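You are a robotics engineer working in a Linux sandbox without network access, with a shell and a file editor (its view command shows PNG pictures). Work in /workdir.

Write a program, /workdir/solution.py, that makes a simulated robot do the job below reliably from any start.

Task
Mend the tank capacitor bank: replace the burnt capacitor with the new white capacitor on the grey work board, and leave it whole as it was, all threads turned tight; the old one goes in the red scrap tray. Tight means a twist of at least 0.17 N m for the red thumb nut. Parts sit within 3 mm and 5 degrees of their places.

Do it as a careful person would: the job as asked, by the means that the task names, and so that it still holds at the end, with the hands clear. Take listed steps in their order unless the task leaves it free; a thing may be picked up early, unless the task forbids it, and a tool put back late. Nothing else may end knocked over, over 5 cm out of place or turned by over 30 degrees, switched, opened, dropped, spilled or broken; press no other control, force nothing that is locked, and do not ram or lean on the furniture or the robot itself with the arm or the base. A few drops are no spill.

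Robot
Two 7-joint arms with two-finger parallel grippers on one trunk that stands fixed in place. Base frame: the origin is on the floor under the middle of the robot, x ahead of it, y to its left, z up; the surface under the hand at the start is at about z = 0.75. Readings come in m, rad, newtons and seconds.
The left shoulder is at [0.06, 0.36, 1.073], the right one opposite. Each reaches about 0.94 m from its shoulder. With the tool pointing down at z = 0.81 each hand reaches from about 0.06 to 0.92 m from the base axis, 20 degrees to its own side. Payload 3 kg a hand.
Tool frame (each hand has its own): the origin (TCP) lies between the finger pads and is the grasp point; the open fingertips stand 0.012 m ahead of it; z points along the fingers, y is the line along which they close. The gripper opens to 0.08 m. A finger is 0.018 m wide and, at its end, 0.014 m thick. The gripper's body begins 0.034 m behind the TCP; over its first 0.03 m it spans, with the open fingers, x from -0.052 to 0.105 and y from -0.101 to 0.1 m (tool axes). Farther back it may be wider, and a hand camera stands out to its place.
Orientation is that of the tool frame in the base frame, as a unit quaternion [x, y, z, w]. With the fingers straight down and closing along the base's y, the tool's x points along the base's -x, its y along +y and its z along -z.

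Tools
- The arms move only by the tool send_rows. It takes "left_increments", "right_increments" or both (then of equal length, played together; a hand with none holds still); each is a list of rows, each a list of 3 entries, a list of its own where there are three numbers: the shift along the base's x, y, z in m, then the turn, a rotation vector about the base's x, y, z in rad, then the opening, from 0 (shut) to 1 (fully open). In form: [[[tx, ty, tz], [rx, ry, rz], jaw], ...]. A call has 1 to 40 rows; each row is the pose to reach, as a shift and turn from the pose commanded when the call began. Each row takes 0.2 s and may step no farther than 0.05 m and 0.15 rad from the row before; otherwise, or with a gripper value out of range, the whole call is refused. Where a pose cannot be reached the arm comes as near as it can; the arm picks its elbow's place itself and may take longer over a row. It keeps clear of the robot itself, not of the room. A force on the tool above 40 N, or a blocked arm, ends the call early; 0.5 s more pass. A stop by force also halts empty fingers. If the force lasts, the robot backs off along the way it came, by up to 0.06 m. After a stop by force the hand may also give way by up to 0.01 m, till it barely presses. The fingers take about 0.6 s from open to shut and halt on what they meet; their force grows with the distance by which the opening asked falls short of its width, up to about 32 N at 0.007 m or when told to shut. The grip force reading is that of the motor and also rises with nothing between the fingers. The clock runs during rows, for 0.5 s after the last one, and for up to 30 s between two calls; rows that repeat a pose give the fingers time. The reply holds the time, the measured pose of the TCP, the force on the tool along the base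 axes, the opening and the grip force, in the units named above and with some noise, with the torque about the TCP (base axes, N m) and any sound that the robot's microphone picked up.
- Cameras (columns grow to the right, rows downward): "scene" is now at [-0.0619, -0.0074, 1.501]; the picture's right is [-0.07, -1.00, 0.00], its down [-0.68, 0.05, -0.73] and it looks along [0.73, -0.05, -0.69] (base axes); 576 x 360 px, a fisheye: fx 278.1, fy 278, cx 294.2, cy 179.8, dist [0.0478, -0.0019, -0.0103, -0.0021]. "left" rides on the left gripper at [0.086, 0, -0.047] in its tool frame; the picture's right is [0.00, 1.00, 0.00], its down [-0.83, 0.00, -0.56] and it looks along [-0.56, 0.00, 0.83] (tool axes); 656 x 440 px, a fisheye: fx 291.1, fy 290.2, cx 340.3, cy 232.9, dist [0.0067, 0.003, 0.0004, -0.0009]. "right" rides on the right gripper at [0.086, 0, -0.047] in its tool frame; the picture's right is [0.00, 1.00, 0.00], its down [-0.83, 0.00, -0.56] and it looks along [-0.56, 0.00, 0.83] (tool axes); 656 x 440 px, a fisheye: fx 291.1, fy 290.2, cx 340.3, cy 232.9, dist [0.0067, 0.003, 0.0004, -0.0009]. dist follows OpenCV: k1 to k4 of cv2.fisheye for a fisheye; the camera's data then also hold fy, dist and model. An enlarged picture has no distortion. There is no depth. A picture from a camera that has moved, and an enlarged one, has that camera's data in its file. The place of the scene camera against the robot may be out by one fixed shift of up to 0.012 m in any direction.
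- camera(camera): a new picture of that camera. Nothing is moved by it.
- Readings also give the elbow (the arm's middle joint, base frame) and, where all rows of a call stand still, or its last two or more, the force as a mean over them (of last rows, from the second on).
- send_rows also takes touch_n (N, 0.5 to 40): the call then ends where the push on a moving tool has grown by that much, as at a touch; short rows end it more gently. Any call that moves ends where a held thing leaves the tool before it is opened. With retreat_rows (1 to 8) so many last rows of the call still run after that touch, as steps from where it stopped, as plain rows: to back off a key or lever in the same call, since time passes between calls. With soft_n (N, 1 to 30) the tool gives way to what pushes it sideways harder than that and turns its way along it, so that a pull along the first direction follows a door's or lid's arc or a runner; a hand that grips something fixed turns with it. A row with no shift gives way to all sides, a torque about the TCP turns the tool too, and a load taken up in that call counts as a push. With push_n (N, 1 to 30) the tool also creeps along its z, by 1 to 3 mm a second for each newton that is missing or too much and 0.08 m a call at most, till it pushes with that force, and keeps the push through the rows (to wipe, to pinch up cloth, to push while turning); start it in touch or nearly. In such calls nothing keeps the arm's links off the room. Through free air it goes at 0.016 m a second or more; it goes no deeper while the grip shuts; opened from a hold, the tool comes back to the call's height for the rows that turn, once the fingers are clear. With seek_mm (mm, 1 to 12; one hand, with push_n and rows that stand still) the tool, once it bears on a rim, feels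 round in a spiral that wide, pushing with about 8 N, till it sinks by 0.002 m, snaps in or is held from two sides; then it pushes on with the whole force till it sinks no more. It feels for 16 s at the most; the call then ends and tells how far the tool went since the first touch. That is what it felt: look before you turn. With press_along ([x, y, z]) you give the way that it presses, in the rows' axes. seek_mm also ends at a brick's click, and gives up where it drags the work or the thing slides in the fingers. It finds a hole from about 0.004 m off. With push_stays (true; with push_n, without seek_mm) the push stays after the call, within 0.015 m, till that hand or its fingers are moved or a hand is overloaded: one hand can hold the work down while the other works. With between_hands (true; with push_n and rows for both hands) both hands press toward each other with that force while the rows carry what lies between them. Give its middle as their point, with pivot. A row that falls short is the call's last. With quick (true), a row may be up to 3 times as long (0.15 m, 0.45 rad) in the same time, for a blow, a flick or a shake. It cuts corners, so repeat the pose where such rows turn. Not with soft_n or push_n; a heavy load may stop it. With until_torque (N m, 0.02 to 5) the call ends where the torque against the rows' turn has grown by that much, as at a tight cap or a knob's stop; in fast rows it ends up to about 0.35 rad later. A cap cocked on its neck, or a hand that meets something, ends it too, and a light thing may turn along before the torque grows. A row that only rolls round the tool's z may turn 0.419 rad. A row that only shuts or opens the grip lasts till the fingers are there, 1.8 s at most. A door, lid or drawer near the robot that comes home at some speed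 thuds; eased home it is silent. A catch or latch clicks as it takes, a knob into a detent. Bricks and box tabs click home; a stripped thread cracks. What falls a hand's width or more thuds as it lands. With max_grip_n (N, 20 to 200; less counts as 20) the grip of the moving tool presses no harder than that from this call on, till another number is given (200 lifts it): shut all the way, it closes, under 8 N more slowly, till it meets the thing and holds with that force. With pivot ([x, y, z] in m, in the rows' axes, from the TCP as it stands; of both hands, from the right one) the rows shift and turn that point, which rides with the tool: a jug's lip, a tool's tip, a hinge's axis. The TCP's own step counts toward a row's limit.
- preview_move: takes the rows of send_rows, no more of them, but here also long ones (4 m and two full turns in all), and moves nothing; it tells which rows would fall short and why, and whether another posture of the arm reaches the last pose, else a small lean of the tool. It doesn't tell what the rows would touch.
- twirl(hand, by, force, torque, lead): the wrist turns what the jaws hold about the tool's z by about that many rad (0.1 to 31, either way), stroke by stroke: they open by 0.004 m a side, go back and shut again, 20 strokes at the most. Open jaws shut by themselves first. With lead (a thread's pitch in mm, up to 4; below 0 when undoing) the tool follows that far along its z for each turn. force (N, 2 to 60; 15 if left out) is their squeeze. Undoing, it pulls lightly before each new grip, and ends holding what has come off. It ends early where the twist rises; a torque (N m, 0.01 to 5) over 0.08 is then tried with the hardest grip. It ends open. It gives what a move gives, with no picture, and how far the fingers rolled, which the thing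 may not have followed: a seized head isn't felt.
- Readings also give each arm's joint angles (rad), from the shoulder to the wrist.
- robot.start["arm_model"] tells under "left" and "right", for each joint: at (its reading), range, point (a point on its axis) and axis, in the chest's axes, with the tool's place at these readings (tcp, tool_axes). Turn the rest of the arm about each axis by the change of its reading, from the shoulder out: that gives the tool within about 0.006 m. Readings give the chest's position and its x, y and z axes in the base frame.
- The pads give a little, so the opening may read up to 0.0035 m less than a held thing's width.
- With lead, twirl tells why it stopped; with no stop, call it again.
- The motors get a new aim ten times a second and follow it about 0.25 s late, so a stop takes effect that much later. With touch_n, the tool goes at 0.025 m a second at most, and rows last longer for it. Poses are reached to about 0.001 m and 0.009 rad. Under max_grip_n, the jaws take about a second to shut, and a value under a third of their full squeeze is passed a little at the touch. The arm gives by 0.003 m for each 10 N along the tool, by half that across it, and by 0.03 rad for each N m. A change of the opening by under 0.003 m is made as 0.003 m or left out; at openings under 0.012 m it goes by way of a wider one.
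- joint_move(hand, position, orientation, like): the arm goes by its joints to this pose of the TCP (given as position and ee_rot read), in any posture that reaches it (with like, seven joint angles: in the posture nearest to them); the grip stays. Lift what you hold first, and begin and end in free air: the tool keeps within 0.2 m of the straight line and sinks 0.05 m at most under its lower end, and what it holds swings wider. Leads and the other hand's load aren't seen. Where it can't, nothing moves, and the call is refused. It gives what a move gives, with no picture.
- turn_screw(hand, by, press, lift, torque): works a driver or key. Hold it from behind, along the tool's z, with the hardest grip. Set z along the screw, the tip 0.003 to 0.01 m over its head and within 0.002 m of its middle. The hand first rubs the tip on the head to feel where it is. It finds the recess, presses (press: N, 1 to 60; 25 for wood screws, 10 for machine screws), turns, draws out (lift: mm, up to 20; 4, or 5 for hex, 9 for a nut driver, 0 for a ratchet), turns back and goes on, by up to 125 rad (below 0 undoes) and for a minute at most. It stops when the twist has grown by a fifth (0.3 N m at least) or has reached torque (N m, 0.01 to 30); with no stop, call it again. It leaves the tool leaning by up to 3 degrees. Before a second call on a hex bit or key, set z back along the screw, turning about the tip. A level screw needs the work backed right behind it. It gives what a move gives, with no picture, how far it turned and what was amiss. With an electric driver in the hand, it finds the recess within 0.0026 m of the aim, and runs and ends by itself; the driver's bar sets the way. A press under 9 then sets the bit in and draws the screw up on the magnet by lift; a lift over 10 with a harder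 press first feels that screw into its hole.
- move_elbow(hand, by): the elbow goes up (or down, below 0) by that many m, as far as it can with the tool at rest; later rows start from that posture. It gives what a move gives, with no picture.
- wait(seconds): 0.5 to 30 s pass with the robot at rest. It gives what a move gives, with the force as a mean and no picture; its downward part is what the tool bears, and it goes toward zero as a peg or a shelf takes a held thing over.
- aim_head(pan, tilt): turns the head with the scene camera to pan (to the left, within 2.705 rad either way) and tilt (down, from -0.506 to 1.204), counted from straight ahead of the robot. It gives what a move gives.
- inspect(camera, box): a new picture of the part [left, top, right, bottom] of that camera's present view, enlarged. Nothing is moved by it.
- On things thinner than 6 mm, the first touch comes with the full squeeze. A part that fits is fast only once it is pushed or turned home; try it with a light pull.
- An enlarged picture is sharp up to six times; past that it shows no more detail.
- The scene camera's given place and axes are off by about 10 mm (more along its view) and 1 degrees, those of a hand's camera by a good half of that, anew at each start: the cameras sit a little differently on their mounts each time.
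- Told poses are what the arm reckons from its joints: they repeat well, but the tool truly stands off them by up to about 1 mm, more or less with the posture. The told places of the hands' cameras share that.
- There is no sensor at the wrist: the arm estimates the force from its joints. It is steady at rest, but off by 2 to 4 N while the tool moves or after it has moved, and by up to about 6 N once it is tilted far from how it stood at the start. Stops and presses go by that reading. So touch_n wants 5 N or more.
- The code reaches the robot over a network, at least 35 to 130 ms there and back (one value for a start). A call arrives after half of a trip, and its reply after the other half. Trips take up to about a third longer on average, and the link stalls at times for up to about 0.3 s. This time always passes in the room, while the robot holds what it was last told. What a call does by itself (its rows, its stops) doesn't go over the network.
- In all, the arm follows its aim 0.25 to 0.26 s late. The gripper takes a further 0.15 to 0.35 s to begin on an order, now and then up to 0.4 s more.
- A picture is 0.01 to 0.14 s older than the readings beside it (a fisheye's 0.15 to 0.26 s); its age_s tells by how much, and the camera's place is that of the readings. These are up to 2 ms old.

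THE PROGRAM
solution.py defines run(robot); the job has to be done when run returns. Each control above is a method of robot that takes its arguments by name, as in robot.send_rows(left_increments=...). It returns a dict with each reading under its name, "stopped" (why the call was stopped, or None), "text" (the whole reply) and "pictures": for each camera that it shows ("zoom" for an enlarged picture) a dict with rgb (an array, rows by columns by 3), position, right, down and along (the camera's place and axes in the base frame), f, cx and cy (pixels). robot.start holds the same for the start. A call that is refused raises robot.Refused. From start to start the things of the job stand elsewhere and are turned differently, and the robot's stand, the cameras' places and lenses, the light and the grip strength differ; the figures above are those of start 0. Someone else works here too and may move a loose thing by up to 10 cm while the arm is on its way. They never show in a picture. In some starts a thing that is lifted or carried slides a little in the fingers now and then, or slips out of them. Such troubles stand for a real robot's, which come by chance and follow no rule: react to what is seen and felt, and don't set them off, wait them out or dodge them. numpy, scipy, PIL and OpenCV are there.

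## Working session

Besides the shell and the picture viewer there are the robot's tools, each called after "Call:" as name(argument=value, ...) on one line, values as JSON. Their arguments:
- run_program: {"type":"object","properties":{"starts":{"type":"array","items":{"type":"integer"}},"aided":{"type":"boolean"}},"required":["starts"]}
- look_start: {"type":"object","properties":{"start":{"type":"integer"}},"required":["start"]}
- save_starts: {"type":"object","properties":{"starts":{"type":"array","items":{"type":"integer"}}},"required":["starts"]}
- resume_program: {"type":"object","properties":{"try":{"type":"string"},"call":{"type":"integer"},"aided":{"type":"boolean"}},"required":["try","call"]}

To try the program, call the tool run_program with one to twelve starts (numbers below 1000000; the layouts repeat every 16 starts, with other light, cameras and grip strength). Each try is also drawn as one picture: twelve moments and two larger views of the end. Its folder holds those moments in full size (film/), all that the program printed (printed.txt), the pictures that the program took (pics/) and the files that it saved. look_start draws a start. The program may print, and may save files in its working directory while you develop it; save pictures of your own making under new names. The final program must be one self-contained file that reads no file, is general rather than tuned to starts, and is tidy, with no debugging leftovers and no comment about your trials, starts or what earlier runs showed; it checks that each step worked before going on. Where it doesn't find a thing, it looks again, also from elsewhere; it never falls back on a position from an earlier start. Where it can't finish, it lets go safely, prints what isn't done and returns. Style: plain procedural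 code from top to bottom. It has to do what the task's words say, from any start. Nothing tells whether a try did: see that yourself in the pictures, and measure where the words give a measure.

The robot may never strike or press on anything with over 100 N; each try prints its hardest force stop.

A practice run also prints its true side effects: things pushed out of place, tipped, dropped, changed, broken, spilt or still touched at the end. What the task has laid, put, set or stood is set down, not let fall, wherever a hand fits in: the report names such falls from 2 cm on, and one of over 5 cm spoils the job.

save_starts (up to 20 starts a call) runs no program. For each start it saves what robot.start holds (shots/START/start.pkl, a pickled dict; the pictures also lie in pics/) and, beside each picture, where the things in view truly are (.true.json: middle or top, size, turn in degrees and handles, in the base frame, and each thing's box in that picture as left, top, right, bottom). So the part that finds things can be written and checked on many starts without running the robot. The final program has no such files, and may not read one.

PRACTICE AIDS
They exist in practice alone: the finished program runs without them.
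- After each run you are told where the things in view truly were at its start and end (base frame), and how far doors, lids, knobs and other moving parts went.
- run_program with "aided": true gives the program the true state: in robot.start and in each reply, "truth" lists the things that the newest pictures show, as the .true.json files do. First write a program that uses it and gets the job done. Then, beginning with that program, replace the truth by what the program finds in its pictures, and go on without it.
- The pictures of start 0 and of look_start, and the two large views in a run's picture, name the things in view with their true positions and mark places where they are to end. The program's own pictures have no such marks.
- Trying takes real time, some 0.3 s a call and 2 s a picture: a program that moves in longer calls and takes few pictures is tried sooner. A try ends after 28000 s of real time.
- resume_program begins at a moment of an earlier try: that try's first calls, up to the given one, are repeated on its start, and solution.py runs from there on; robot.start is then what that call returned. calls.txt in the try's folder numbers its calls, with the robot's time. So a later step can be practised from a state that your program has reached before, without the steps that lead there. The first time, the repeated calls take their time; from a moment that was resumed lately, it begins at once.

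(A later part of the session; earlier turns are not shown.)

```bash
cd /workdir && cat src/e_track.py src/f_handle.py
```

```text
# ---------------------------------------------------------------- keeping track

def observe():
    """Takes a picture and brings the load, the bank and the loose things near by up to date."""
    picture = take_picture()
    if world["held"]:
        track_load(picture)
    x, y, z = carry(inv(world["base"]["pose"]), tool()[:3, 3])
    share = track_bank(picture) if abs(x) < 0.11 and abs(y) < 0.04 and z < 0.18 else None
    if share is not None and share <= FAINT:
        refind_bank()
    for thing in others():
        if thing["place"] in ("loose", "parked"):
            thing["seen"] = norm(thing["pose"][:3, 3] - picture["eye"]) < 0.3 and track(thing, picture)
    return picture


def track_load(picture):
    """Measures how far the held part has slid in the fingers."""
    held = world["held"]
    freedom = STRIP_IN_FINGERS if held["shape"]["form"] == "strip" else ROUND_IN_FINGERS
    best, best_score = held["pose"], SEEN
    for slide in (0, 0.003, 0.006):
        guess = tool() @ pose(UP * slide) @ held["grip"]
        found, share = fit([dict(held, pose=guess)], [picture], freedom, reach=0.0025, about=tool())
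        score = (share or 0) - 10 * distance(found, held["pose"])
        if score > best_score:
            best, best_score = found, score
    held["pose"], held["grip"] = best, inv(tool()) @ best


def track_bank(picture):
    """Follows the bank's base, and gives the share of its outline that was found."""
    found, share = fit([world["base"]], [picture], (0.003, 0.003, 0, 0, 0, 0.03), reach=0.005)
    if (share or 0) > FAINT:
        set_bank(found)
    return share


def refind_bank():
    """Looks for the bank from above: where it was, and then farther and farther round that."""
    last = world["base"]["pose"]
    shifts = sorted(product(np.arange(-3, 4) * 0.035, repeat=2), key=norm)
    for aside in (0, -np.pi / 2):
        go_over(last[:3, 3], 0.22, aside)
        picture = take_picture()
        for shift, spin in product(shifts, (0, 0.3, -0.3)):
            set_bank(nudged(last, (*shift, 0), UP * spin))
            set_bank(fit([world["base"]], [picture], ON_SURFACE, reach=0.025)[0])
            if (track_bank(picture) or 0) > SURE:
                return
        set_bank(last)
    raise Unfinished("the bank cannot be found")


def track(thing, picture):
    """Follows a loose thing, also if it has been moved, and tells whether it was seen."""
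    found, share = fit([thing], [picture], ON_SURFACE)
    if share is not None and share < SURE:
        elsewhere, better = search(thing, [picture], within=0.13)
        if better > max(SURE, share + 0.2):
            found, share = elsewhere, better
    if is_seen(share):
        thing["pose"] = found
    return is_seen(share)


def height_on_stud(thing, picture):
    """How high above the board a seated part really sits; None if it is not seen there."""
    best, best_share = None, SEEN
    for rise in (0, 0.003, -0.003, 0.006, -0.006, 0.01):
        found, share = fit([dict(thing, pose=nudged(thing["pose"], UP * rise))], [picture], ALONG_STUD,
                           reach=0.0025)
        if (share or 0) > best_share + 0.03:
            best, best_share = found[2, 3] - world["base"]["pose"][2, 3], share
    return best


def is_sure_of(thing):
    """Whether a thing's pose has just been borne out, by the last picture or by a close look."""
    return thing.pop("examined", False) or thing["seen"] or is_seat(thing["place"])


def find(thing):
    """Looks for a thing from one viewpoint after another, and makes sure of it from close by."""
    last = thing["pose"]
    thing["pose"], thing["place"] = None, "loose"
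    views = [(carry(world["board"]["pose"], (x, y, 0)), 0.22, aside)
             for y, aside in ((0.05, 0), (-0.02, -2.5)) for x in (-0.05, -0.23, 0.13)]
    if last is not None:
        views = [(last[:3, 3], 0.17, aside) for aside in (0, -2.0)] + views
    for spot, height, aside in views:
        go_over(spot, height, aside)
        picture = observe()
        guess, share = search(dict(thing, pose=last), [picture], leans=(np.pi / 2, 0.8))
        if is_seat(thing["seat"]) and is_seen(share_on_seat(thing, [picture])):
            if examine(thing, seat_pose(thing["seat"])):
                return
        if is_seen(share) and examine(thing, guess):
            return
    raise Unfinished(f"the {thing['name']} cannot be found")


def share_on_seat(thing, pictures):
    if any(other["place"] == thing["seat"] for other in seated()):
        return None
    return fit([dict(thing, pose=seat_pose(thing["seat"]))], pictures, (0.001, 0.001, 0.001, 0, 0, 0))[1]


def examine(thing, guess):
    """Settles a thing's pose from two close views, and tells whether it is really there."""
    pictures = []
    for aside in (0, -np.pi / 2):
        go_over(guess[:3, 3], 0.13, aside)
        pictures.append(observe())
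    trial = dict(thing, pose=guess)
    resting, resting_share = search(trial, pictures, 0.06, (np.pi / 2,))
    askew, askew_share = max(search(trial, pictures, 0.06, (np.pi / 2, 0.8), ANYHOW),
                             fit([trial], pictures, ANYHOW, reach=0.009), key=lambda found: found[1] or 0)
    options = [(resting_share, resting, "loose"), ((askew_share or 0) - 0.1, askew, "loose")]
    if is_seat(thing["seat"]):
        options.append(((share_on_seat(thing, pictures) or 0) + 0.1, seat_pose(thing["seat"]), thing["seat"]))
    share, found, place = max(options, key=lambda option: option[0])
    if is_seen(share):
        thing.update(pose=found, place=place, examined=True)
    return is_seen(share)


# ---------------------------------------------------------------- handling

def aim(plan, thing, target, gap):
    """Hovers over the planned pose until a fresh look no longer changes the plan."""
    goal = plan(thing, target)
    for _ in range(4):
        if goal is None:
            break
        travel(above(goal, gap, world["table"] + 0.08 * (not world["held"])))
        world["picture"] = observe()
        previous, goal = goal, plan(thing, target)
        if goal is not None and distance(goal, previous) < 0.004 and norm(turn_between(goal, previous)) < 0.1:
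            break
    return goal


def sink(height, overshoot=0.0):
    """Lowers the tool to a touch, or this far past the height; tells how far above that it ends."""
    if feel_along(height - overshoot) and tool()[2, 3] > height + 0.003:
        feel_along(height - overshoot, force=9)
    return tool()[2, 3] - height


def rise_clear():
    travel(above(tool(), 0.03))


def surround(thing, grasp):
    """Lowers the open fingers round the thing."""
    if grasp is None or not is_sure_of(thing):
        raise Astray("it is not where it was")
    travel(above(grasp, 0.03))
    if sink(grasp[2, 3]) > 0.003:
        raise Astray("the fingers met something on their way to it")


def check_grip(thing):
    if abs(world["reading"]["left_opening"] - thing["shape"]["width"] + 0.001) > 0.003:
        raise Astray("the fingers did not close on it")


def lift(thing):
    """Takes up the gripped thing and draws it clear of all that it sits on."""
    thing["place"], world["held"] = "held", thing
    clear = above(tool(), 0.005)[2, 3]
    if feel_along(clear, force=15) and feel_along(clear, force=20):
        raise Astray("it is stuck")


def pick(thing, target):
    world["opening"] = thing["shape"]["width"] + FINGER_ROOM
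    grasp = aim(plan_grasp, thing, target, 0.05)
    surround(thing, grasp)
    set_fingers(0)
    check_grip(thing)
    # The pads centre the thing and square it up; in the other directions it stays where it was.
    missed = inv(tool()) @ grasp
    thing["grip"] = (pose(missed[:3, 3] * (1, 0, 1), turn_between(pose(), missed) * (0, 1, 0))
                     @ inv(grasp) @ thing["pose"])
    lift(thing)


def let_go(thing):
    world["held"] = None
    set_fingers(thing["shape"]["width"] + FINGER_ROOM)
    rise_clear()


def line_up(thing, goal):
    """Repeats the approach until the arm's scatter leaves no point of the load far to one side."""
    points = carry(thing["grip"], thing["shape"]["bulk"])
    for _ in range(6):
        travel(goal)
        if norm((carry(tool(), points) - carry(goal, points))[:, :2], axis=1).max() < 0.0005:
            return


def put(thing, target):
    """Sets the held thing down at the target; false, and still holding it, if it does not go there."""
    for offset in SEAT_OFFSETS if is_seat(target) else [(0, 0)] * 3:
        release = aim(plan_release, thing, target, 0.014)
        if release is None:
            return False
        if target == "tray" and not is_sure_of(world["tray"]):
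            find(world["tray"])
            continue
        if is_seat(target):
            release = release @ pose((*offset, 0))
            line_up(thing, above(release, 0.004))
        else:
            travel(above(release, 0.004))
        gap = sink(release[2, 3], OVERSHOOT)
        if 0.001 - OVERSHOOT < gap < (0.003 if is_seat(target) else 0.005):
            let_go(thing)
            check_placed(thing, target)
            return True
        feel_along(above(release, 0.005)[2, 3], force=20)
    return False


def check_placed(thing, target):
    """Makes sure by a picture that the thing has stayed where it was let go."""
    if is_seat(target):
        thing["place"], thing["pose"] = target, seat_pose(target)
        height = height_on_stud(thing, observe())
        if height is not None and abs(height - target[1]) < 0.003:
            return
    else:
        if target == "parked":
            thing["pose"] = nudged(thing["pose"], turn=np.cross(thing["pose"][:3, 2], UP))
        thing["place"] = "parked"
        observe()
        if thing["seen"]:
            thing["place"] = "tray" if target == "tray" else "parked"
            return
    find(thing)
    if not is_at(thing, target):
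        raise Astray("it did not stay where it was put")


def is_at(thing, target):
    if target == "tray":
        return np.abs(carry(inv(world["tray"]["pose"]), thing["pose"][:3, 3])).max() < 0.045
    return thing["place"] == target or not is_seat(target)


def take(thing, target):
    """Takes the thing up, and tells where it can go: the target, or else a place on the way."""
    if thing["shape"] is NUT and is_seat(thing["place"]):
        unscrew(thing)
        return target
    for step in (target, "parked", "aside"):
        if plan_grasp(thing, step) is not None:
            pick(thing, step)
            return step
    raise Unfinished(f"the fingers cannot get round the {thing['name']}")


def transfer(thing, target):
    """Moves a part to a seat on the bank, to the tray, or to a free spot ("parked")."""
    for _ in range(7):
        try:
            step = take(thing, target)
            if put(thing, step):
                if step == target:
                    return
            elif not (put(thing, "parked") or put(thing, "aside")):
                raise Unfinished(f"there is no place to put the {thing['name']} down")
        except Astray as trouble:
            print(f"Looking for the {thing['name']} again: {trouble}.")
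            let_go(thing)
            world["robot"].wait(seconds=1.5)
            find(thing)
    raise Unfinished(f"the {thing['name']} does not go where it belongs")


# ---------------------------------------------------------------- the nuts

def stroke(nut, way):
    """Grips the nut and turns it by a sweep of the wrist: 1 undoes it, -1 presses it on."""
    roll(0, min(way, 0) * NUT_PRESS, way * WRIST_SWEEP)
    check_grip(nut)
    x, height = nut["place"]
    nut["place"] = (x, float(np.clip(height + way * STROKE_LEAD, NUT_SEAT, NUT_START)))
    nut["pose"] = seat_pose(nut["place"])


def swing_back(nut, way):
    """Opens the fingers and turns them back for the next stroke, level with the nut."""
    roll(NUT["width"] + FINGER_ROOM, plan_turn(nut, -way)[2, 3] - tool()[2, 3], -way * WRIST_SWEEP)


def unscrew(nut):
    """Turns the nut until it follows a light pull, and lifts it off."""
    world["opening"] = NUT["width"] + FINGER_ROOM
    surround(nut, aim(plan_turn, nut, -1, 0.04))
    for _ in range(14):
        stroke(nut, 1)
        if nut["place"][1] > NUT_START - 0.0003:
            nut["grip"], start = inv(tool()) @ nudged(nut["pose"], centring(nut)), tool()
            send([row(UP * 0.004)] * 3)
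            if tool()[2, 3] - start[2, 3] > 0.0025:
                lift(nut)
                return
            send([row(UP * -0.004)])
        swing_back(nut, 1)
    rise_clear()
    raise Unfinished(f"the {nut['name']} does not come off")


def centring(nut):
    return (tool() - nut["pose"])[:3, 3] * (1, 1, 0)


def run_down(nut):
    """Turns the nut down its stud until it is about to bear on the guard."""
    for _ in range(4):
        world["opening"] = NUT["width"] + FINGER_ROOM
        grasp = aim(plan_turn, nut, 1, 0.04)
        height = height_on_stud(nut, world["picture"])
        if height is not None:
            nut["place"] = (nut["place"][0], float(np.clip(height, NUT_SEAT, NUT_START)))
            nut["pose"] = seat_pose(nut["place"])
        strokes = int((nut["place"][1] - NUT_SEAT - 0.0005) / STROKE_LEAD)
        if strokes <= 0:
            return
        surround(nut, at_height(grasp, plan_turn(nut, 1)[2, 3]))
        for _ in range(strokes):
            stroke(nut, -1)
            swing_back(nut, -1)
        rise_clear()
    raise Unfinished(f"the {nut['name']} does not run down its thread")


def tighten(nut):
    """Turns the nut until it no longer gives under the twist asked for."""
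    world["opening"] = NUT["width"] + FINGER_ROOM
    surround(nut, aim(plan_turn, nut, 1, 0.04))
    for _ in range(6):
        stroke(nut, -1)
        roll(NUT["width"] + FINGER_ROOM, plan_turn(nut, 1)[2, 3] - tool()[2, 3], WRIST_SWEEP / 2)
        reply = world["reading"] = world["robot"].twirl(
            hand="left", by=1.5, force=60, torque=NUT_TORQUE, lead=THREAD_PITCH * 1000)
        rolled = re.search(r"fingers rolled: (\S+)", reply["text"])
        if "stopped:" in reply["text"] and rolled and abs(float(rolled[1])) < 0.3:
            rise_clear()
            return
        roll(NUT["width"] + FINGER_ROOM, 0, hand_angles(plan_turn(nut, 1))[0] - hand_angles(tool())[0])
    rise_clear()
    raise Unfinished(f"the {nut['name']} does not get tight")
```

```bash
cd /workdir && cat src/g_run.py; ls runs 2>/dev/null | tail -30; ls
```

```text
# ---------------------------------------------------------------- the job

def bank_in(pictures):
    """A rough pose of the bank, from the long yellow patch of its guard; None if there is none."""
    for picture in pictures:
        for middle, length, yaw in patches(picture, dict(name="", shape=GUARD), GUARD_SEAT + 0.007):
            if 0.14 < length < 0.26:
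                rough = pose(np.r_[middle[:2], world["table"] + BOARD_THICKNESS], UP * yaw)
                return rough if rough[:2, 1] @ middle[:2] < 0 else nudged(rough, turn=UP * np.pi)
    return None


def overview():
    """Finds the bank from afar, then from above, and gives the picture from above."""
    pictures = [prepared(picture) for picture in world["robot"].start["pictures"].values()]
    for y in (0.3, 0.05, -0.15, 0.15):
        world["board"]["pose"] = bank_in(pictures)
        if world["board"]["pose"] is not None:
            go_over(carry(world["board"]["pose"], (-0.06, 0.03, 0)), 0.25)
            picture = take_picture()
            rough = world["board"]["pose"] = bank_in([picture])
            if rough is not None:
                set_bank(rough)
                return picture
        travel(hand_pose((0.6, y, 1.1), 0))
        pictures = [take_picture()]
    raise Unfinished("the bank cannot be found")


def balance_colours(picture):
    """Scales the colours so that the work board comes out a middle grey."""
    points = carry(world["board"]["pose"], list(product(np.linspace(-0.25, 0.25, 40), (0.06, 0.07, 0.08), [0])))
    points = points[unhidden(picture, points, others())]
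    world["gain"] = world["gain"] * 0.55 / np.median(sample(picture, picture["image"], points[None])[0], 0)


def survey_bank(guard, nuts):
    """Measures the bank, and how the camera sits on the hand, from several sides."""
    picture = overview()
    balance_colours(picture)
    pictures = [prepared(picture, picture["hand"])]
    for x, aside in ((0, -np.pi / 2), (0.07, 0), (-0.084, np.pi / 2), (-0.084, 0), (None, None)):
        found, share = fit([world["base"], guard, *nuts], pictures, (0.02, 0.02, 0, 0, 0, 0.1),
                           reach=0.016, camera_play=CAMERA_PLAY)
        set_bank(found)
        if x is not None:
            go_over(carry(found, (x, 0, 0)), 0.15, aside)
            pictures.append(take_picture())
    if (share or 0) < SURE:
        raise Unfinished("the bank does not look as expected")
    return pictures


def gauge_height(nut):
    """Touches the top of a nut, and moves the whole model to the height that this shows."""
    world["opening"] = NUT["width"] / 2
    top = nut["pose"][2, 3] + NUT["top"] + FINGERTIP
    travel(hand_pose(np.r_[nut["pose"][:2, 3], top + 0.03], working_heading()))
    error = sink(top, 0.03)
    rise_clear()
    if abs(error) > 0.025:
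        raise Unfinished("the bank does not stand where it seemed to")
    world["table"] += error
    world["mount"][2] -= error
    for thing in others():
        thing["pose"] = nudged(thing["pose"], UP * error)


def darkest(capacitors, pictures):
    """The capacitor whose side looks darkest."""
    levels = []
    for capacitor in capacitors:
        angles, heights = np.meshgrid(np.linspace(0.6, 2.5, 12), np.linspace(0.012, 0.036, 8))
        side = np.c_[0.013 * np.cos(angles.ravel()), 0.013 * np.sin(angles.ravel()), heights.ravel()]
        points = carry(capacitor["pose"], side)
        levels.append(np.median(np.concatenate([
            sample(picture, picture["image"], points[None])[0, unhidden(picture, points, others())].min(1)
            for picture in pictures])))
    if not min(levels) < 0.6 * sorted(levels)[1]:
        raise Unfinished("no capacitor looks burnt")
    return capacitors[np.argmin(levels)]


def spot(thing, pictures):
    """Finds a loose thing in the pictures at hand, or else by looking round."""
    found, share = max((search(thing, [picture]) for picture in pictures), key=lambda result: result[1])
    if share > SURE:
        thing["pose"] = found
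    else:
        find(thing)


def mend(to_do):
    world["board"] = add_thing("work board", BOARD, "fixed")
    world["base"] = add_thing("bank", BASE, "fixed")
    capacitors = [add_thing(f"capacitor {k + 1}", CAPACITOR, (x, CAPACITOR_SEAT)) for k, x in enumerate(CUPS)]
    bar = add_thing("bus bar", BAR, (0, BAR_SEAT))
    sleeves = [add_thing(f"sleeve {k + 1}", SLEEVE, (x, SLEEVE_SEAT)) for k, x in enumerate(STUDS)]
    guard = add_thing("guard", GUARD, (0, GUARD_SEAT))
    nuts = [add_thing(f"nut {k + 1}", NUT, (x, NUT_SEAT)) for k, x in enumerate(STUDS)]
    world["tray"] = add_thing("scrap tray", TRAY)
    new = add_thing("new capacitor", CAPACITOR)

    rest_right_arm()
    pictures = survey_bank(guard, nuts)
    gauge_height(nuts[0])
    for picture in pictures:
        correct_camera(picture)
    board, share = fit([world["board"]], pictures[::2], (0.03, 0.03, 0, 0, 0, 0.1), reach=0.04)
    if not is_seen(share):
        raise Unfinished("the work board cannot be found")
    world["board"]["pose"] = board
    burnt = darkest(capacitors, pictures)
    burnt.update(name="burnt capacitor", shape=BURNT)
    spot(world["tray"], pictures)
    spot(new, pictures)
    new["seat"] = burnt["seat"]
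    for nut in nuts:
        nut["seat"] = (nut["seat"][0], NUT_START)

    stack = [*nuts, guard, *sleeves, bar]
    for part in stack:
        transfer(part, "parked")
    to_do.pop(0)
    transfer(burnt, "tray")
    to_do.pop(0)
    transfer(new, new["seat"])
    to_do.pop(0)
    for part in reversed(stack):
        transfer(part, part["seat"])
    to_do.pop(0)
    # Both nuts are run down before either is tightened, lest the first one lever the stack.
    for nut in nuts:
        run_down(nut)
    for nut in nuts[::-1] * 2:
        tighten(nut)
    to_do.pop(0)


def withdraw():
    """Sets down whatever is still held, and takes the hand clear of the work."""
    held = world["held"]
    try:
        if held and not (put(held, "parked") or put(held, "aside")):
            sink(world["table"])
    except (Unfinished, Astray) as trouble:
        print(f"The {held['name']} may not be where it was meant to rest: {trouble}.")
    world["held"] = None
    set_fingers(min(world["reading"]["left_opening"] + FINGER_ROOM, FULL_OPENING))
    feel_along(max(tool()[2, 3], world["table"] + 0.15), force=20)
    follow(path(tool(), at_height(tool(), max(tool()[2, 3], world["table"] + 0.25)), 0.035))


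def run(robot):
    world.clear()
    world.update(robot=robot, reading=robot.start, things=[], held=None, opening=0.04,
                 table=TABLE_HEIGHT, mount=np.zeros(6), gain=np.full(3, 1 / 255))
    to_do = ["taking the bank apart", "putting the burnt capacitor in the tray",
             "fitting the new capacitor", "putting the bank together", "tightening the nuts"]
    try:
        mend(to_do)
        print("The bank is mended.")
    except (Unfinished, Astray, robot.Refused) as trouble:
        print(f"Stopped: {trouble}. Not done: {', '.join(to_do)}.")
    withdraw()
012_start5
012_start7
012_start8
012_start9
013_start16
013_start17
013_start19
013_start21
013_start22
013_start24
013_start26
013_start27
013_start28
013_start30
013_start31
013_start33
014_start1
015_start1
016_start16
016_start17
016_start21
016_start22
016_start24
016_start30
016_start34
016_start35
016_start36
016_start39
016_start41
016_start43
__pycache__
build.py
dev
m.png
m1.png
m2.png
pics
pure.py
runs
shots
solution.py
src
start0
summ.py
```

```bash
cd /workdir && cat dev/t23.py; cat dev/vw.py; cat dev/lg.py; cat dev/snap.py; cat dev/rec.py dev/tracer.py
```

```text
from vw import *
S=module(); inv=np.linalg.inv
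for run in allruns():
    n={}
    for kind,i,st,x in snapped(run):
        if kind!='sink' or st['held'] not in('guard','bus bar') or x[0][0]<0.8: continue
        k=n[st['held']]=n.get(st['held'],0)+1
        if k>2: continue
        by=restore(S,st); h=S.world['held']; B=inv(S.world['base']['pose']); H=B@h['pose']; T=B@S.tool(); g=h['grip']
        print(run[4:],i,h['name'][:3],k,'MISS' if x[1]>0.003 else ' ok ','part x %.1f y %.1f yaw %.2f'%(H[0,3]*1e3,H[1,3]*1e3,np.degrees(S.yaw_of(H))),'| tool yaw %.2f'%(np.degrees(S.yaw_of(T))-90),'y %.1f'%(T[1,3]*1e3),'roll %.2f pitch %.2f'%(np.degrees(T[0,2]),np.degrees(T[1,2])),'| grip x %.1f z %.1f'%(g[0,3]*1e3,g[2,3]*1e3))
from lg import *
import copy
def replay(run,stop,path='/workdir/pure.py',hook=None):
    """replays a run with a given program up to a call; returns module and the robot"""
    S=module(path); R=Replay(load(run,stop),stop)
    if hook: hook(S,R)
    try: S.run(R)
    except End as e:
        if str(e)!='end': print('replay ended:',e)
    return S,R
def draw(S,pic,things,zoom=2,box=None,raw=False):
    im=np.clip(pic['image']*255*1.3,0,255).astype(np.uint8)[...,::-1].copy(); im=cv2.resize(im,None,fx=zoom,fy=zoom,interpolation=cv2.INTER_CUBIC)
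    for t in things:
        for solid in t['shape']['marks']:
            P,O=S.outline(solid,t['pose'],pic['eye']); free=S.unhidden(pic,P+0.0007*O,S.others(t)+[t])
            if not free.any(): continue
            P,O=P[free],O[free]; f=S.edge_offsets(pic,P,O,solid['colour'],0.0015)
            for p,ok in zip(S.project(pic,P),np.abs(f)<0.0015): cv2.circle(im,tuple(np.rint((p+0.5)*zoom-0.5).astype(int)),1,(0,255,0) if ok else (255,0,255),-1)
    if box: im=im[box[1]*zoom:box[3]*zoom,box[0]*zoom:box[2]*zoom]
    return im
def snaps(run,calls,path):
    """world states right after the pictures of these calls"""
    out={}
    def hook(S,R):
        f=S.take_picture
        def g():
            p=f()
            if R.n in calls: W=S.world; out[R.n]=(p,copy.deepcopy({k:v for k,v in W.items() if k not in('robot','picture')},{id(t['shape']):t['shape'] for t in W['things']}))
            return p
        S.take_picture=g
    S,R=replay(run,max(calls),path,hook); return S,out
def restore(S,st,reply=None):
    W=S.world; W.clear(); W.update(copy.deepcopy(st))
    for t in W['things']: t['shape']=getattr(S,t['shape'])
    by={t['name']:t for t in W['things']}; W.update(held=by.get(st['held']),base=by['bank'],board=by['work board'],tray=by['scrap tray'])
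    if reply is not None: return by,S.prepared(unpack(reply)['pictures']['left'],dict(pose=S.tool(),shape=S.fingers(round(W['reading']['left_opening']*1000))))
    return by
def snapped(run): return pickle.load(open(f'/tmp/snap/{run}.pkl','rb'))
import glob
def allruns(): return sorted(os.path.basename(f)[:-4] for f in glob.glob('/tmp/snap/*.pkl'))
import pickle,cv2,numpy as np,importlib.util,sys,os
def load(path,n=None):
    out=[]
    with open(f'/workdir/runs/{path}/log.pkl','rb') as f:
        while n is None or len(out)<=n:
            try: out.append(pickle.load(f))
            except EOFError: break
    return out
def unpack(r):
    r=dict(r); r['pictures']={k:dict(p,rgb=cv2.imdecode(p['rgb'],1)) for k,p in (r.get('pictures') or {}).items()}; return r
def module(path='/workdir/pure.py'):
    sp=importlib.util.spec_from_file_location('S',path); S=importlib.util.module_from_spec(sp); sp.loader.exec_module(S); return S
class End(Exception): pass
class Replay:
    """gives the recorded replies in order, whatever is asked (of the same kind)"""
    class Refused(Exception): pass
    def __init__(s,log,stop=None): s.log=log; s.n=0; s.start=unpack(log[0][2]); s.stop=stop or len(log)-1
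    def __getattr__(s,name):
        def g(**k):
            if s.n>=s.stop: raise End('end')
            if s.log[s.n+1][0]!=name: raise End('call %d is %s, asked %s'%(s.n+1,s.log[s.n+1][0],name))
            s.n+=1; return unpack(s.log[s.n][2])
        return g
sys.path.insert(0,'/workdir/dev')
from tracer import fmt,TRUE,attach
from vw import *
# saves, for each picture of a run, the state just after it was taken; and each sink
run,path=sys.argv[1],sys.argv[2]; out=[]
def state(S):
    W=S.world; names={id(getattr(S,k)):k for k in ('NUT','SLEEVE','CAPACITOR','BURNT','BAR','GUARD','BASE','TRAY','BOARD')}
    return dict(things=[dict(copy.deepcopy({k:v for k,v in t.items() if k!='shape'}),shape=names[id(t['shape'])]) for t in W['things']],held=W['held'] and W['held']['name'],mount=W['mount'].copy(),gain=W['gain'].copy(),table=W['table'],reading={k:v for k,v in W['reading'].items() if k!='pictures'},opening=W['opening'])
def hook(S,R):
    f=S.take_picture
    def g():
        p=f(); out.append(('pic',R.n,state(S),R.log[R.n][2])); return p
    S.take_picture=g; h=S.sink
    def sink(*a):
        st=state(S); r=h(*a); out.append(('sink',R.n,state(S),(a,r,st))); return r
    S.sink=sink
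    S.print=lambda *a:None
L=load(run); S,R=replay(run,len(L)-1,path,hook); print(run,R.n,len(L)-1)
os.makedirs('/tmp/snap',exist_ok=True); pickle.dump(out,open(f'/tmp/snap/{run}.pkl','wb'))
import pickle as _pk, time as _tm, traceback as _tb
class _G:
    def __getattr__(s,n):
        if n in globals(): return globals()[n]
        raise AttributeError(n)
    def __setattr__(s,n,v): globals()[n]=v
def _pack(r):
    r=dict(r); r['pictures']={k:dict(p,rgb=cv2.imencode('.png',np.ascontiguousarray(p['rgb']))[1]) for k,p in (r.get('pictures') or {}).items()}; return r
class _Rec:
    def __init__(s,robot):
        s.robot=robot; s.start=robot.start; s.Refused=robot.Refused; s.f=open('log.pkl','wb'); _pk.dump(('start',{},_pack(robot.start)),s.f); s.n=0
    def __getattr__(s,name):
        f=getattr(s.robot,name)
        def g(**k):
            s.n+=1
            try: r=f(**k)
            except s.Refused as e:
                _pk.dump((name,k,dict(refused=str(e))),s.f); s.f.flush(); raise
            _pk.dump((name,k,_pack(r)),s.f); s.f.flush(); return r
        return g
_run=run
def run(robot):
    R=_Rec(robot); f=open('trace.txt','w')
    attach(_G(),2,f,lambda:R.n)
    try: _run(R)
    except Exception: print(_tb.format_exc()[-900:])
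    print('t',world['reading']['t'],'cpu',round(_tm.process_time()))
import numpy as np
from numpy.linalg import inv
TRUE=np.eye(4); TRUE[:2,:2]=np.sqrt(.5)*np.array([[1,-1],[1,1]]); TRUE[:3,3]=(0.7636,0.0567,0.756)
def fmt(v):
    if isinstance(v,np.ndarray) and v.shape==(4,4):
        L=inv(TRUE)@v; return '<%.1f %.1f %.1f y%.1f l%.1f>'%(*(L[:3,3]*1e3),np.degrees(np.arctan2(L[1,0],L[0,0])),np.degrees(np.arccos(min(1,abs(L[2,2])))))
    if isinstance(v,dict): return v.get('name','pic')
    if isinstance(v,(float,np.floating)): return '%.4g'%v
    if isinstance(v,(tuple,list)): return '('+','.join(fmt(x) for x in v[:4])+')'
    if isinstance(v,np.ndarray): return str(v.round(3)) if v.size<7 else 'array'
    return getattr(v,'__name__',str(v))
def attach(S,level=1,file=None,count=lambda:''):
    W=S.world; st=dict(share=None)
    def out(*a): print('%6.1f'%W['reading']['t'],count(),*a,flush=True,file=file)
    def wrap(name,before=False,extra=None,when=None):
        if not hasattr(S,name): return
        f=getattr(S,name)
        def g(*a,**k):
            if before: out('>',name,*[fmt(x) for x in a])
            r=f(*a,**k)
            if not before and (when is None or when(r,a)): out('  ',name,*[fmt(x) for x in a if not (isinstance(x,dict) and 'rgb' in x)],'=',fmt(r),extra(*a) if extra else '')
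            return r
        g.__name__=name; setattr(S,name,g)
    f=S.fit
    def fit(*a,**k):
        r=f(*a,**k); st['share']=r[1]; st['fit']=r[0]; return r
    S.fit=fit
    for n in ('transfer','find','refind_bank','run_down','tighten','withdraw'): wrap(n,True)
    wrap('survey_bank',extra=lambda *a:'%s mount %s share %s gain %s'%(fmt(W['base']['pose']),(W['mount']*1e3).round(1),fmt(st['share']),(W['gain']*255).round(2)))
    wrap('gauge_height',extra=lambda *a:'table %.4f'%W['table']); wrap('bank_in'); wrap('darkest')
    wrap('spot',extra=lambda t,p:fmt(t['pose'])+' board '+fmt(W['board']['pose']))
    wrap('examine',extra=lambda t,g:fmt(t['pose'])+' '+fmt(t['place'])); wrap('search',when=lambda r,a:r[0] is not None)
    wrap('height_on_stud')
    wrap('sink',when=lambda r,a:len(a)>1 or r>0.002,extra=lambda *a:'F%s'%W['reading']['left_wrist_force'])
    wrap('track_bank',extra=lambda p:fmt(st['fit'])+' '+fmt(st['share']),when=lambda r,a:level>1 or (st['share'] or 0)<0.75)
    wrap('track',extra=lambda t,p:fmt(t['pose'])+' '+fmt(st['share']),when=lambda r,a:level>2 or (st['share'] is not None and st['share']<0.6))
    if level>1:
        wrap('track_load',extra=lambda p:'grip %s'%(W['held']['grip'][:3,3]*1e3).round(1)); wrap('aim')
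        wrap('lift',extra=lambda t:'grip %s'%(t['grip'][:3,3]*1e3).round(1))
```

```bash
cd /workdir && cat dev/mock.py; cat dev/many.sh; cat dev/ed.py
```

```text
"""python3 dev/mock.py LAYOUT SEED [faults]   faults: slide, drop=N:mode, move=name"""
import pickle,json,sys,os,time,importlib.util,numpy as np,cv2
from numpy.linalg import inv,norm
from scipy.spatial.transform import Rotation as Rot
sp=importlib.util.spec_from_file_location('M','/workdir/pure.py'); M=importlib.util.module_from_spec(sp); sp.loader.exec_module(M)
pose,carry,nudged,UP=M.pose,M.carry,M.nudged,M.UP
RED,BLUE,WHITE,YEL,BROWN,GREY,DARK,COP,MET=(200,45,40),(50,75,160),(205,200,185),(230,200,40),(135,80,55),(140,140,140),(35,28,24),(220,140,80),(170,165,160)
def dense(solids,step=0.0015):
    out=[]
    for s in solids:
        lo,hi=s['corners'].min(0),s['corners'].max(0)
        g=np.stack(np.meshgrid(*[np.linspace(a,b,int((b-a)/step)+2) for a,b in zip(lo,hi)]),-1).reshape(-1,3)
        d=(g@s['normals'].T-s['offsets']).max(1); out+=[g[(d<1e-6)&(d>-step)],s['corners']]
    return np.vstack(out)
def mk(name,kind,T,cols,extra=()):
    sol=list(zip(kind['filled'],cols+[cols[-1]]*30))+list(extra)
    return dict(name=name,kind=kind,T=T,sol=sol,pts=dense(kind['filled']) if 'width' in kind else None,seat=None,home=T.copy())
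NOM=pose(); NOM[:3,:3]=np.array([[0,1,0],[-0.8269,0,-0.5624],[-0.5624,0,0.8269]]).T; NOM[:3,:3]=Rot.from_matrix(NOM[:3,:3]).as_matrix(); NOM[:3,3]=[0.086,0,-0.047]
class Robot:
    class Refused(Exception): pass
    def __init__(s,n,seed,faults):
        s.rng=r=np.random.default_rng(seed); s.faults=faults; s.start=pickle.load(open(f'/workdir/shots/{n}/start.pkl','rb'))
        tr=[t for c in ('left','scene','right') for t in json.load(open(f'/workdir/shots/{n}/pics/000_{c}.true.json'))['things']]
        cap=[t for t in tr if t['name']=='white capacitor' and t['centre'][2]<0.79][0]; tray=[t for t in tr if t['name']=='red scrap tray'][0]
        B=pose((0.7636,0.0567,0.756),(0,0,np.pi/4)); s.base=mk('base',M.BASE,B.copy(),[BROWN,(30,29,28),MET,MET,DARK])
        s.things=[mk('board',M.BOARD,B,[GREY,(180,140,80),(180,140,80),(170,165,150)]),s.base]
        def seat(name,kind,x,z,cols,extra=()):
            t=mk(name,kind,B@pose((x,0,z)),cols,extra); t['seat']=(x,z); t['x']=x; s.things.append(t); return t
        bot=[(M.disc(0.0261,-0.0001,0.002),BLUE)]
        for k,x in enumerate(M.CUPS):
            if k==1: seat('burnt',M.BURNT,x,M.CAPACITOR_SEAT,[DARK])
            else: seat('cap%d'%k,M.CAPACITOR,x,M.CAPACITOR_SEAT,[BLUE,WHITE,MET],bot)
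        seat('bar',M.BAR,0,M.BAR_SEAT,[RED,COP]); seat('guard',M.GUARD,0,M.GUARD_SEAT,[YEL,DARK])
        for k,x in enumerate(M.STUDS):
            seat('sleeve%d'%k,M.SLEEVE,x,M.SLEEVE_SEAT,[BLUE]); seat('nut%d'%k,M.NUT,x,M.NUT_SEAT,[RED])['gap']=-0.0002
        s.things.append(mk('new',M.CAPACITOR,pose(np.r_[cap['centre'][:2],0.756]),[BLUE,WHITE,MET],bot))
        s.things.append(mk('tray',M.TRAY,pose(np.r_[tray['top'][:2],0.756],(0,0,np.radians(tray['yaw']))),[(170,35,30),RED]))
        s.C=pose(s.start['left_position'],Rot.from_quat(s.start['left_ee_rot']).as_rotvec()); s.o=0.08; s.held=None; s.t=0; s.picks=0; s.npic=0
        s.r={k:v for k,v in s.start.items() if k!='pictures'}; s.err=np.zeros(3); s.off=r.normal(0,0.0003,3); s.cpu=time.process_time(); s.own=0
        s.mount=pose(r.normal(0,[0.004,0.004,0.008]),r.normal(0,0.006,3)); s.cast=r.uniform(0.93,1.07,3)*r.uniform(0.6,1.1)
        p=s.pic=s.start['pictures']['left']; v,u=np.mgrid[:440,:656]; x,y=(u-p['cx'])/p['f'],(v-p['cy'])/p['fy']; rd=np.hypot(x,y)+1e-9; th=rd.copy()
        for _ in range(6): th=rd/np.polyval([*p['dist'][::-1],1],th**2)
        s.rays=np.dstack([x/rd*np.sin(th),y/rd*np.sin(th),np.cos(th)]).astype(np.float32); s.heading=None
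    def log(s,*a): print('   [mock %.0f]'%s.t,*a,flush=True)
    def true(s): return nudged(s.C,s.err+s.off)
    def enter(s): s.own+=time.process_time()-s.cpu; s.t+=time.process_time()-s.cpu+0.1
    def reply(s,stopped=None,text=''):
        T=nudged(s.C,s.err); s.r.update(left_position=T[:3,3].round(4).tolist(),left_ee_rot=Rot.from_matrix(T[:3,:3]).as_quat().round(3).tolist(),left_opening=round(s.o,4),t=round(s.t,1),stopped=stopped,text=text)
        s.cpu=time.process_time(); return dict(s.r)
    def named(s,n): return [t for t in s.things if t['name']==n][0]
    def inside(s,P,skip=()):
        hits=[]
        if (P[:,2]<0.75-0.0002).any(): hits.append('table')
        lo,hi=P.min(0),P.max(0)
        for t in s.things:
            if t['name'] in skip: continue
            c=carry(t['T'],t['kind']['bulk'][:]) if 'box' not in t or t['box'][0] is not t['T'] else None
            if c is not None: t['box']=(t['T'],c.min(0),c.max(0))
            a,b=t['box'][1:]
            if (lo>b).any() or (hi<a).any(): continue
            Q=P[((P>a)&(P<b)).all(1)]
            if not len(Q): continue
            d=carry(inv(t['T']),Q)@t['kind']['normals'].T-t['kind']['offsets']
            if (np.maximum.reduceat(d,t['kind']['firsts'],axis=1)<-0.0003).any(): hits.append(t['name'])
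        return hits
    def seat_of(s,t,T):
        L=inv(s.base['T'])@T; k=t['kind']
        if M.lean_of(L)>0.06: return None
        xs,z={id(M.NUT):(M.STUDS,M.NUT_START),id(M.SLEEVE):(M.STUDS,M.SLEEVE_SEAT),id(M.BAR):((0,),M.BAR_SEAT),id(M.GUARD):((0,),M.GUARD_SEAT)}.get(id(k),(M.CUPS,M.CAPACITOR_SEAT))
        for x in xs:
            e=np.hypot(L[0,3]-x,abs(L[1,3])+(0.084*abs(np.sin(M.yaw_of(L))) if k['form']=='strip' else 0))
            if e<(0.004 if t.get('on') else 0.0014): return x,z,L[2,3]-z
    def blocked(s,T):
        h=s.held; skip=[h['name']] if h else []
        hits=s.inside(carry(T,M.hand_points(s.o+0.002*bool(h))),skip)
        if h and 'gap' not in h:
            H=T@h['grip']; st=s.seat_of(h,H)
            if st:
                h['on']=(inv(s.base['T'])@H)[2,3]<(0.099 if st[1]>0.05 else 0.02)
                if st[2]<-0.0012: hits.append('seat')
            else: h['on']=False; hits+=s.inside(carry(H,h['pts'][::3]),skip)
        return hits
    def land(s,t,T):
        lean=M.lean_of(T); ax=M.unit(np.cross(T[:3,2],UP)); T=nudged(T,turn=ax*(lean if lean<np.arctan2(t['kind']['width'],t['kind']['top'])*0.95 else lean-np.pi/2)); st=s.seat_of(t,T)
        if st and not any(o['seat']==st[:2] for o in s.things if o is not t):
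            t['seat']=st[:2]; t['T']=s.base['T']@pose((st[0],0,st[1]),UP*(M.yaw_of(T)-M.yaw_of(s.base['T']))*(t['kind']['form']!='strip'))
            if t['kind'] is M.NUT: t['gap']=0.006
            return st[2]
        M.world['table']=0.75; H=M.relief([dict(pose=o['T'],shape=o['kind']) for o in s.things if o is not t]); c=M.clearance(carry(T,t['pts']),H); t['T']=nudged(T,-UP*c); return c
    def jaw(s,o):
        T=s.true()
        if s.held:
            if o>s.o+0.002:
                h=s.held; s.held=None
                if 'gap' not in h:
                    f=s.land(h,h['T']); s.log('release',h['name'],'seat' if h['seat'] else np.round((inv(s.base['T'])@h['T'])[:3,3]*1e3),'fall %.1f'%(f*1e3),'lean %.2f'%M.lean_of(h['T']))
                s.o=o
            return
        if o<s.o:
            for t in s.things:
                if t['pts'] is None: continue
                P=carry(inv(T)@t['T'],t['pts']); P=P[(abs(P[:,0])<0.009)&(P[:,2]>-0.01)&(P[:,2]<0.012)&(abs(P[:,1])<s.o/2+0.001)]
                if len(P) and np.ptp(P[:,1])>o:
                    s.o=np.ptp(P[:,1])-0.0007; s.held=t; t['grip']=pose((0,-(P[:,1].max()+P[:,1].min())/2,0))@inv(T)@t['T']; t['on']=bool(t['seat']); t['z0']=T[2,3]
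                    if 'gap' not in t: t['seat']=None; s.picked(t)
                    return
        s.o=o
    def picked(s,t):
        s.picks+=1; t['z0']=s.true()[2,3]; t['fault']=s.faults.get('drop%d'%s.picks) or ('slide' if 'slide' in s.faults and s.rng.random()<0.4 else None)
        a=M.hand_angles(s.C); s.log('pick',s.picks,t['name'],'grip',(t['grip'][:3,3]*1e3).round(1),'heading %.0f tilt %.2f'%(np.degrees(a[0]),a[1]))
    def step(s,C,touch):
        h=s.held; T=nudged(C,s.err+s.off); turn=M.turn_between(s.C,C)[2]
        if h and 'gap' in h:
            h['gap']=float(np.clip(h['gap']+turn/2/np.pi*0.001,-0.0003,0.006)); h['T']=s.base['T']@pose((h['seat'][0],0,M.NUT_SEAT+max(h['gap'],0)))
            if T[2,3]-h['z0']>0.0025:
                if h['gap']<0.006: s.err=s.err*(1,1,0)+UP*(h['z0']+0.001-C[2,3]-s.off[2]); s.C=C; return None
                del h['gap']; h['seat']=None; h['grip']=inv(M.at_height(T,h['z0']))@h['T']; s.picked(h)
            else: s.err[2]=np.clip(s.err[2],-0.0005,0.0005)
        hits=s.blocked(T)
        if hits and not (C[2,3]>s.C[2,3]+1e-5 and s.blocked(s.true())):
            if not touch: s.log('CRASH',hits,C[:3,3].round(3))
            elif hits!=['seat']: s.log('touch',hits)
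            return 'touch'
        s.C=C
        if h and 'gap' not in h:
            h['T']=T@h['grip']
            if h.get('fault') and T[2,3]-h['z0']>0.03:
                f=h.pop('fault')
                if f=='slide': h['grip']=pose(UP*s.rng.uniform(0.002,0.004))@h['grip']; s.log('slide'); return None
                s.held=None; s.o=0.0; h['on']=False; T0=h['T']
                for _ in range(500):
                    D=T0 if f=='back' else nudged(T0,np.r_[s.rng.normal(0,0.06,2),0.1],UP*s.rng.normal(0,0.4 if h['kind']['form']=='strip' else 3))
                    if f=='lie': D=nudged(D,turn=D[:3,0]*np.pi/2)
                    h['seat']=None; s.land(h,D); P=carry(h['T'],h['pts']); L=carry(inv(s.base['T']),P)
                    if f=='back' or (P[:,2].min()<0.757 and L[:,1].min()>-0.03 and L[:,1].max()<0.19): break
                s.log('DROP',h['name'],f,np.round((inv(s.base['T'])@h['T'])[:3,3]*1e3),'yaw %.0f'%np.degrees(M.yaw_of(h['T']))); return 'the held thing left the tool'
        m=s.faults.get('move')
        if m and s.picks>=int(s.faults.get('after',0)) and not s.held and M.distance(T,s.named(m)['T'])<0.13:
            t=s.named(m); del s.faults['move']; group=[t]+([o for o in s.things if o['seat']] if m=='base' else [])
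            for _ in range(500):
                a=s.rng.uniform(0,7); D=nudged(t['T'],np.r_[np.cos(a),np.sin(a),0]*s.rng.uniform(0.04,0.1),UP*s.rng.normal(0,0.2)); P=carry(D,t['kind']['bulk'])
                M.world['table']=0.75; H=M.relief([dict(pose=o['T'],shape=o['kind']) for o in s.things if not any(o is g for g in group)])
                if np.ptp(M.floor_under(P,cv2.dilate(H,np.ones((15,15),np.uint8))))<0.001 and abs(M.clearance(P,H))<0.001 and (m!='base' or norm(D[:2,3]-(0.06,0.36))<0.75): break
            X=D@inv(t['T'])
            for o in group: o['T']=X@o['T']
            s.log('MOVED',m,np.round((inv(s.things[0]['T'])@t['T'])[:3,3]*1e3))
    def send_rows(s,left_increments=None,right_increments=None,touch_n=None):
        s.enter(); rows=left_increments or right_increments; json.dumps(rows); a=np.zeros(3); b=np.zeros(3)
        if not 0<len(rows)<=40: raise s.Refused('rows %d'%len(rows))
        for d,r,j in rows:
            w=(Rot.from_rotvec(r)*Rot.from_rotvec(b).inv()).as_rotvec(); pure=norm(d-a)<1e-9 and norm(w[:2])<1e-6
            if norm(d-a)>0.05 or norm(w)>(0.419 if pure else 0.15) or not 0<=j<=1: raise s.Refused('step %s %s %s'%(d-a,w,j))
            a,b=np.array(d),np.array(r)
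        s.t+=0.5
        if right_increments: s.t+=0.2*len(rows); return s.reply()
        C0=s.C.copy()
        for d,r,j in rows:
            G=nudged(C0,d,r); A=s.C.copy(); w=M.turn_between(A,G); o=s.o; s.jaw(j*0.08); s.t+=0.2 if abs(o-s.o)<0.003 or M.distance(A,G)>0 else 1.0
            n=int(max(M.distance(A,G)/(0.0005 if touch_n else 0.008),norm(w)/0.1))+1
            to=G[:3,3]-0.207*G[:3,2]-M.LEFT_SHOULDER; al=to@G[:3,2]
            if np.hypot(al,norm(to-al*G[:3,2])-0.088)>0.7195 or abs(M.hand_angles(G)[0]-M.middle_heading(G))>2.85: s.log('OUT OF REACH',G[:3,3].round(3),M.hand_angles(G).round(2)); return s.reply()
            for k in range(1,n+1):
                stop=s.step(nudged(A,(G-A)[:3,3]*k/n,w*k/n),touch_n)
                if stop: s.t+=0.5; return s.reply(stop)
        if not touch_n and M.distance(C0,s.C)>0.0001 and not (s.held and 'gap' in s.held): s.err=s.rng.normal(0,0.0003,3)
        return s.reply()
    def wait(s,seconds): s.enter(); s.t+=seconds; return s.reply()
    def preview_move(s,left_increments): s.enter(); assert len(left_increments)<=40; s.cpu=time.process_time(); return dict(text='every row is in reach')
    def twirl(s,hand,by,force,torque,lead):
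        s.enter(); s.jaw(0); h=s.held; g=h['gap']; h['gap']=max(g-by/6.28*0.001,-0.0003); s.jaw(0.037); s.t+=5; a=(g-h['gap'])*6280; s.log('twirl',h['name'],round(a,2))
        return s.reply(None,'fingers rolled: %.2f\n'%(a+0.1)+('stopped: the twist' if a<by-0.01 else ''))
    def camera(s,camera):
        s.enter(); T=s.true(); Cm=T@s.mount@NOM; told=nudged(s.C,s.err)@NOM; eye=Cm[:3,3]; R=s.rays@Cm[:3,:3].T.astype(np.float32)
        z=np.where(R[...,2]<-1e-3,(0.75-eye[2])/np.minimum(R[...,2],-1e-3),9).astype(np.float32); L=carry(inv(s.things[0]['T']),eye+R*z[...,None])
        im=np.where(((L[...,1]<0.2)&(L[...,0]>-0.38)&(z<9))[...,None],np.float32((150,100,62))*(1+0.08*np.sin(L[...,1:2]*700)),np.float32((170,160,135))).astype(np.float32)
        cam=dict(s.pic,eye=eye,axes=Cm[:3,:3])
        for F,sol in [(t['T'],t['sol']) for t in s.things]+[(T,[(x,(45,42,38)) for x in M.fingers(round(s.o*1000))['filled']])]:
            e=carry(inv(F),eye)
            for x,col in sol:
                px=M.project(cam,carry(F,np.vstack([x['points'],x['corners']]))); u0,v0=np.clip(px.min(0)-3,0,700).astype(int); u1,v1=np.clip(px.max(0)+4,0,700).astype(int)
                if u1<=u0 or v1<=v0 or u0>=656 or v0>=440: continue
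                N=(x['normals']@F[:3,:3].T).astype(np.float32); sl=R[v0:v1,u0:u1]@N.T+np.float32(1e-9); cr=(x['offsets']-x['normals']@e).astype(np.float32)/sl
                en=np.where(sl<0,cr,0); k=en.argmax(-1); en=en.max(-1); hit=(en<np.where(sl>0,cr,9).min(-1))&(en<z[v0:v1,u0:u1])&(en>0)
                z[v0:v1,u0:u1][hit]=en[hit]; im[v0:v1,u0:u1][hit]=np.float32(col)*(0.75+0.25*N[k[hit]]@np.float32((-0.3,0.2,0.93)))[:,None]
        im=np.clip(cv2.GaussianBlur(im,(0,0),0.8)*s.cast+s.rng.normal(0,2,im.shape),0,255).astype(np.uint8); s.npic+=1; s.last=im
        p=dict(s.pic,rgb=im,position=told[:3,3],right=told[:3,0],down=told[:3,1],along=told[:3,2]); s.cpu=time.process_time()
        return dict(pictures={'left':p},text='',stopped=None)
    def verdict(s):
        bad=[t['name'] for t in s.things if t['name'] not in ('board','base','tray','burnt') and not t['seat']]+[t['name']+' loose' for t in s.things if t.get('gap',-1)>-0.0002]
        if abs(carry(inv(s.named('tray')['T']),s.named('burnt')['T'][:3,3])).max()>0.045: bad.append('burnt')
        print('VERDICT','ok' if not bad else bad,'t %.0f own cpu %.0f pictures %d'%(s.t,s.own,s.npic))
if __name__=='__main__':
    os.makedirs('/tmp/mock',exist_ok=True); os.chdir('/tmp/mock')
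    R=Robot(int(sys.argv[1]),int(sys.argv[2]),dict((a.split('=')+[1])[:2] for a in sys.argv[3:]))
    sp=importlib.util.spec_from_file_location('S',os.environ.get('SOL','/workdir/pure.py')); S=importlib.util.module_from_spec(sp); sp.loader.exec_module(S)
    if os.environ.get('TR'): import importlib.machinery as im; im.SourceFileLoader('tr','/workdir/dev/tracer.py').load_module().attach(S,int(os.environ['TR'])); print('true mount',((R.mount@NOM-NOM)[:3,3]*1e3).round(1),(Rot.from_matrix(R.mount[:3,:3]).as_rotvec()*1e3).round(1),'off',R.off*1e3)
    try: S.run(R)
    finally: R.verdict(); cv2.imwrite('/tmp/mock/last.png',R.last[...,::-1])
#!/bin/bash
# usage: many.sh tag < lines of mock args
export OMP_NUM_THREADS=1 OPENBLAS_NUM_THREADS=1 TR=${TR:-1}; mkdir -p /tmp/m/$1; cp /workdir/pure.py /tmp/m/$1/sol.py; export SOL=/tmp/m/$1/sol.py
xargs -P2 -I{} bash -c "python3 /workdir/dev/mock.py {} > '/tmp/m/$1/{}.txt' 2>&1"
def sub(f,a,b):
    f='/workdir/src/'+{x[0]:x for x in __import__('os').listdir('/workdir/src')}[f]
    s=open(f).read(); assert s.count(a)==1,(f,s.count(a),a); open(f,'w').write(s.replace(a,b))
def func(f,name,new):
    import re
    f='/workdir/src/'+{x[0]:x for x in __import__('os').listdir('/workdir/src')}[f]
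    s=open(f).read(); m=re.search(r'^def %s\(.*?(?=^def |^# ---|^@|\Z)'%name,s,re.S|re.M); assert m,name
    open(f,'w').write(s[:m.start()]+(new.strip('\n')+'\n\n\n' if new.strip() else '')+s[m.end():])
```

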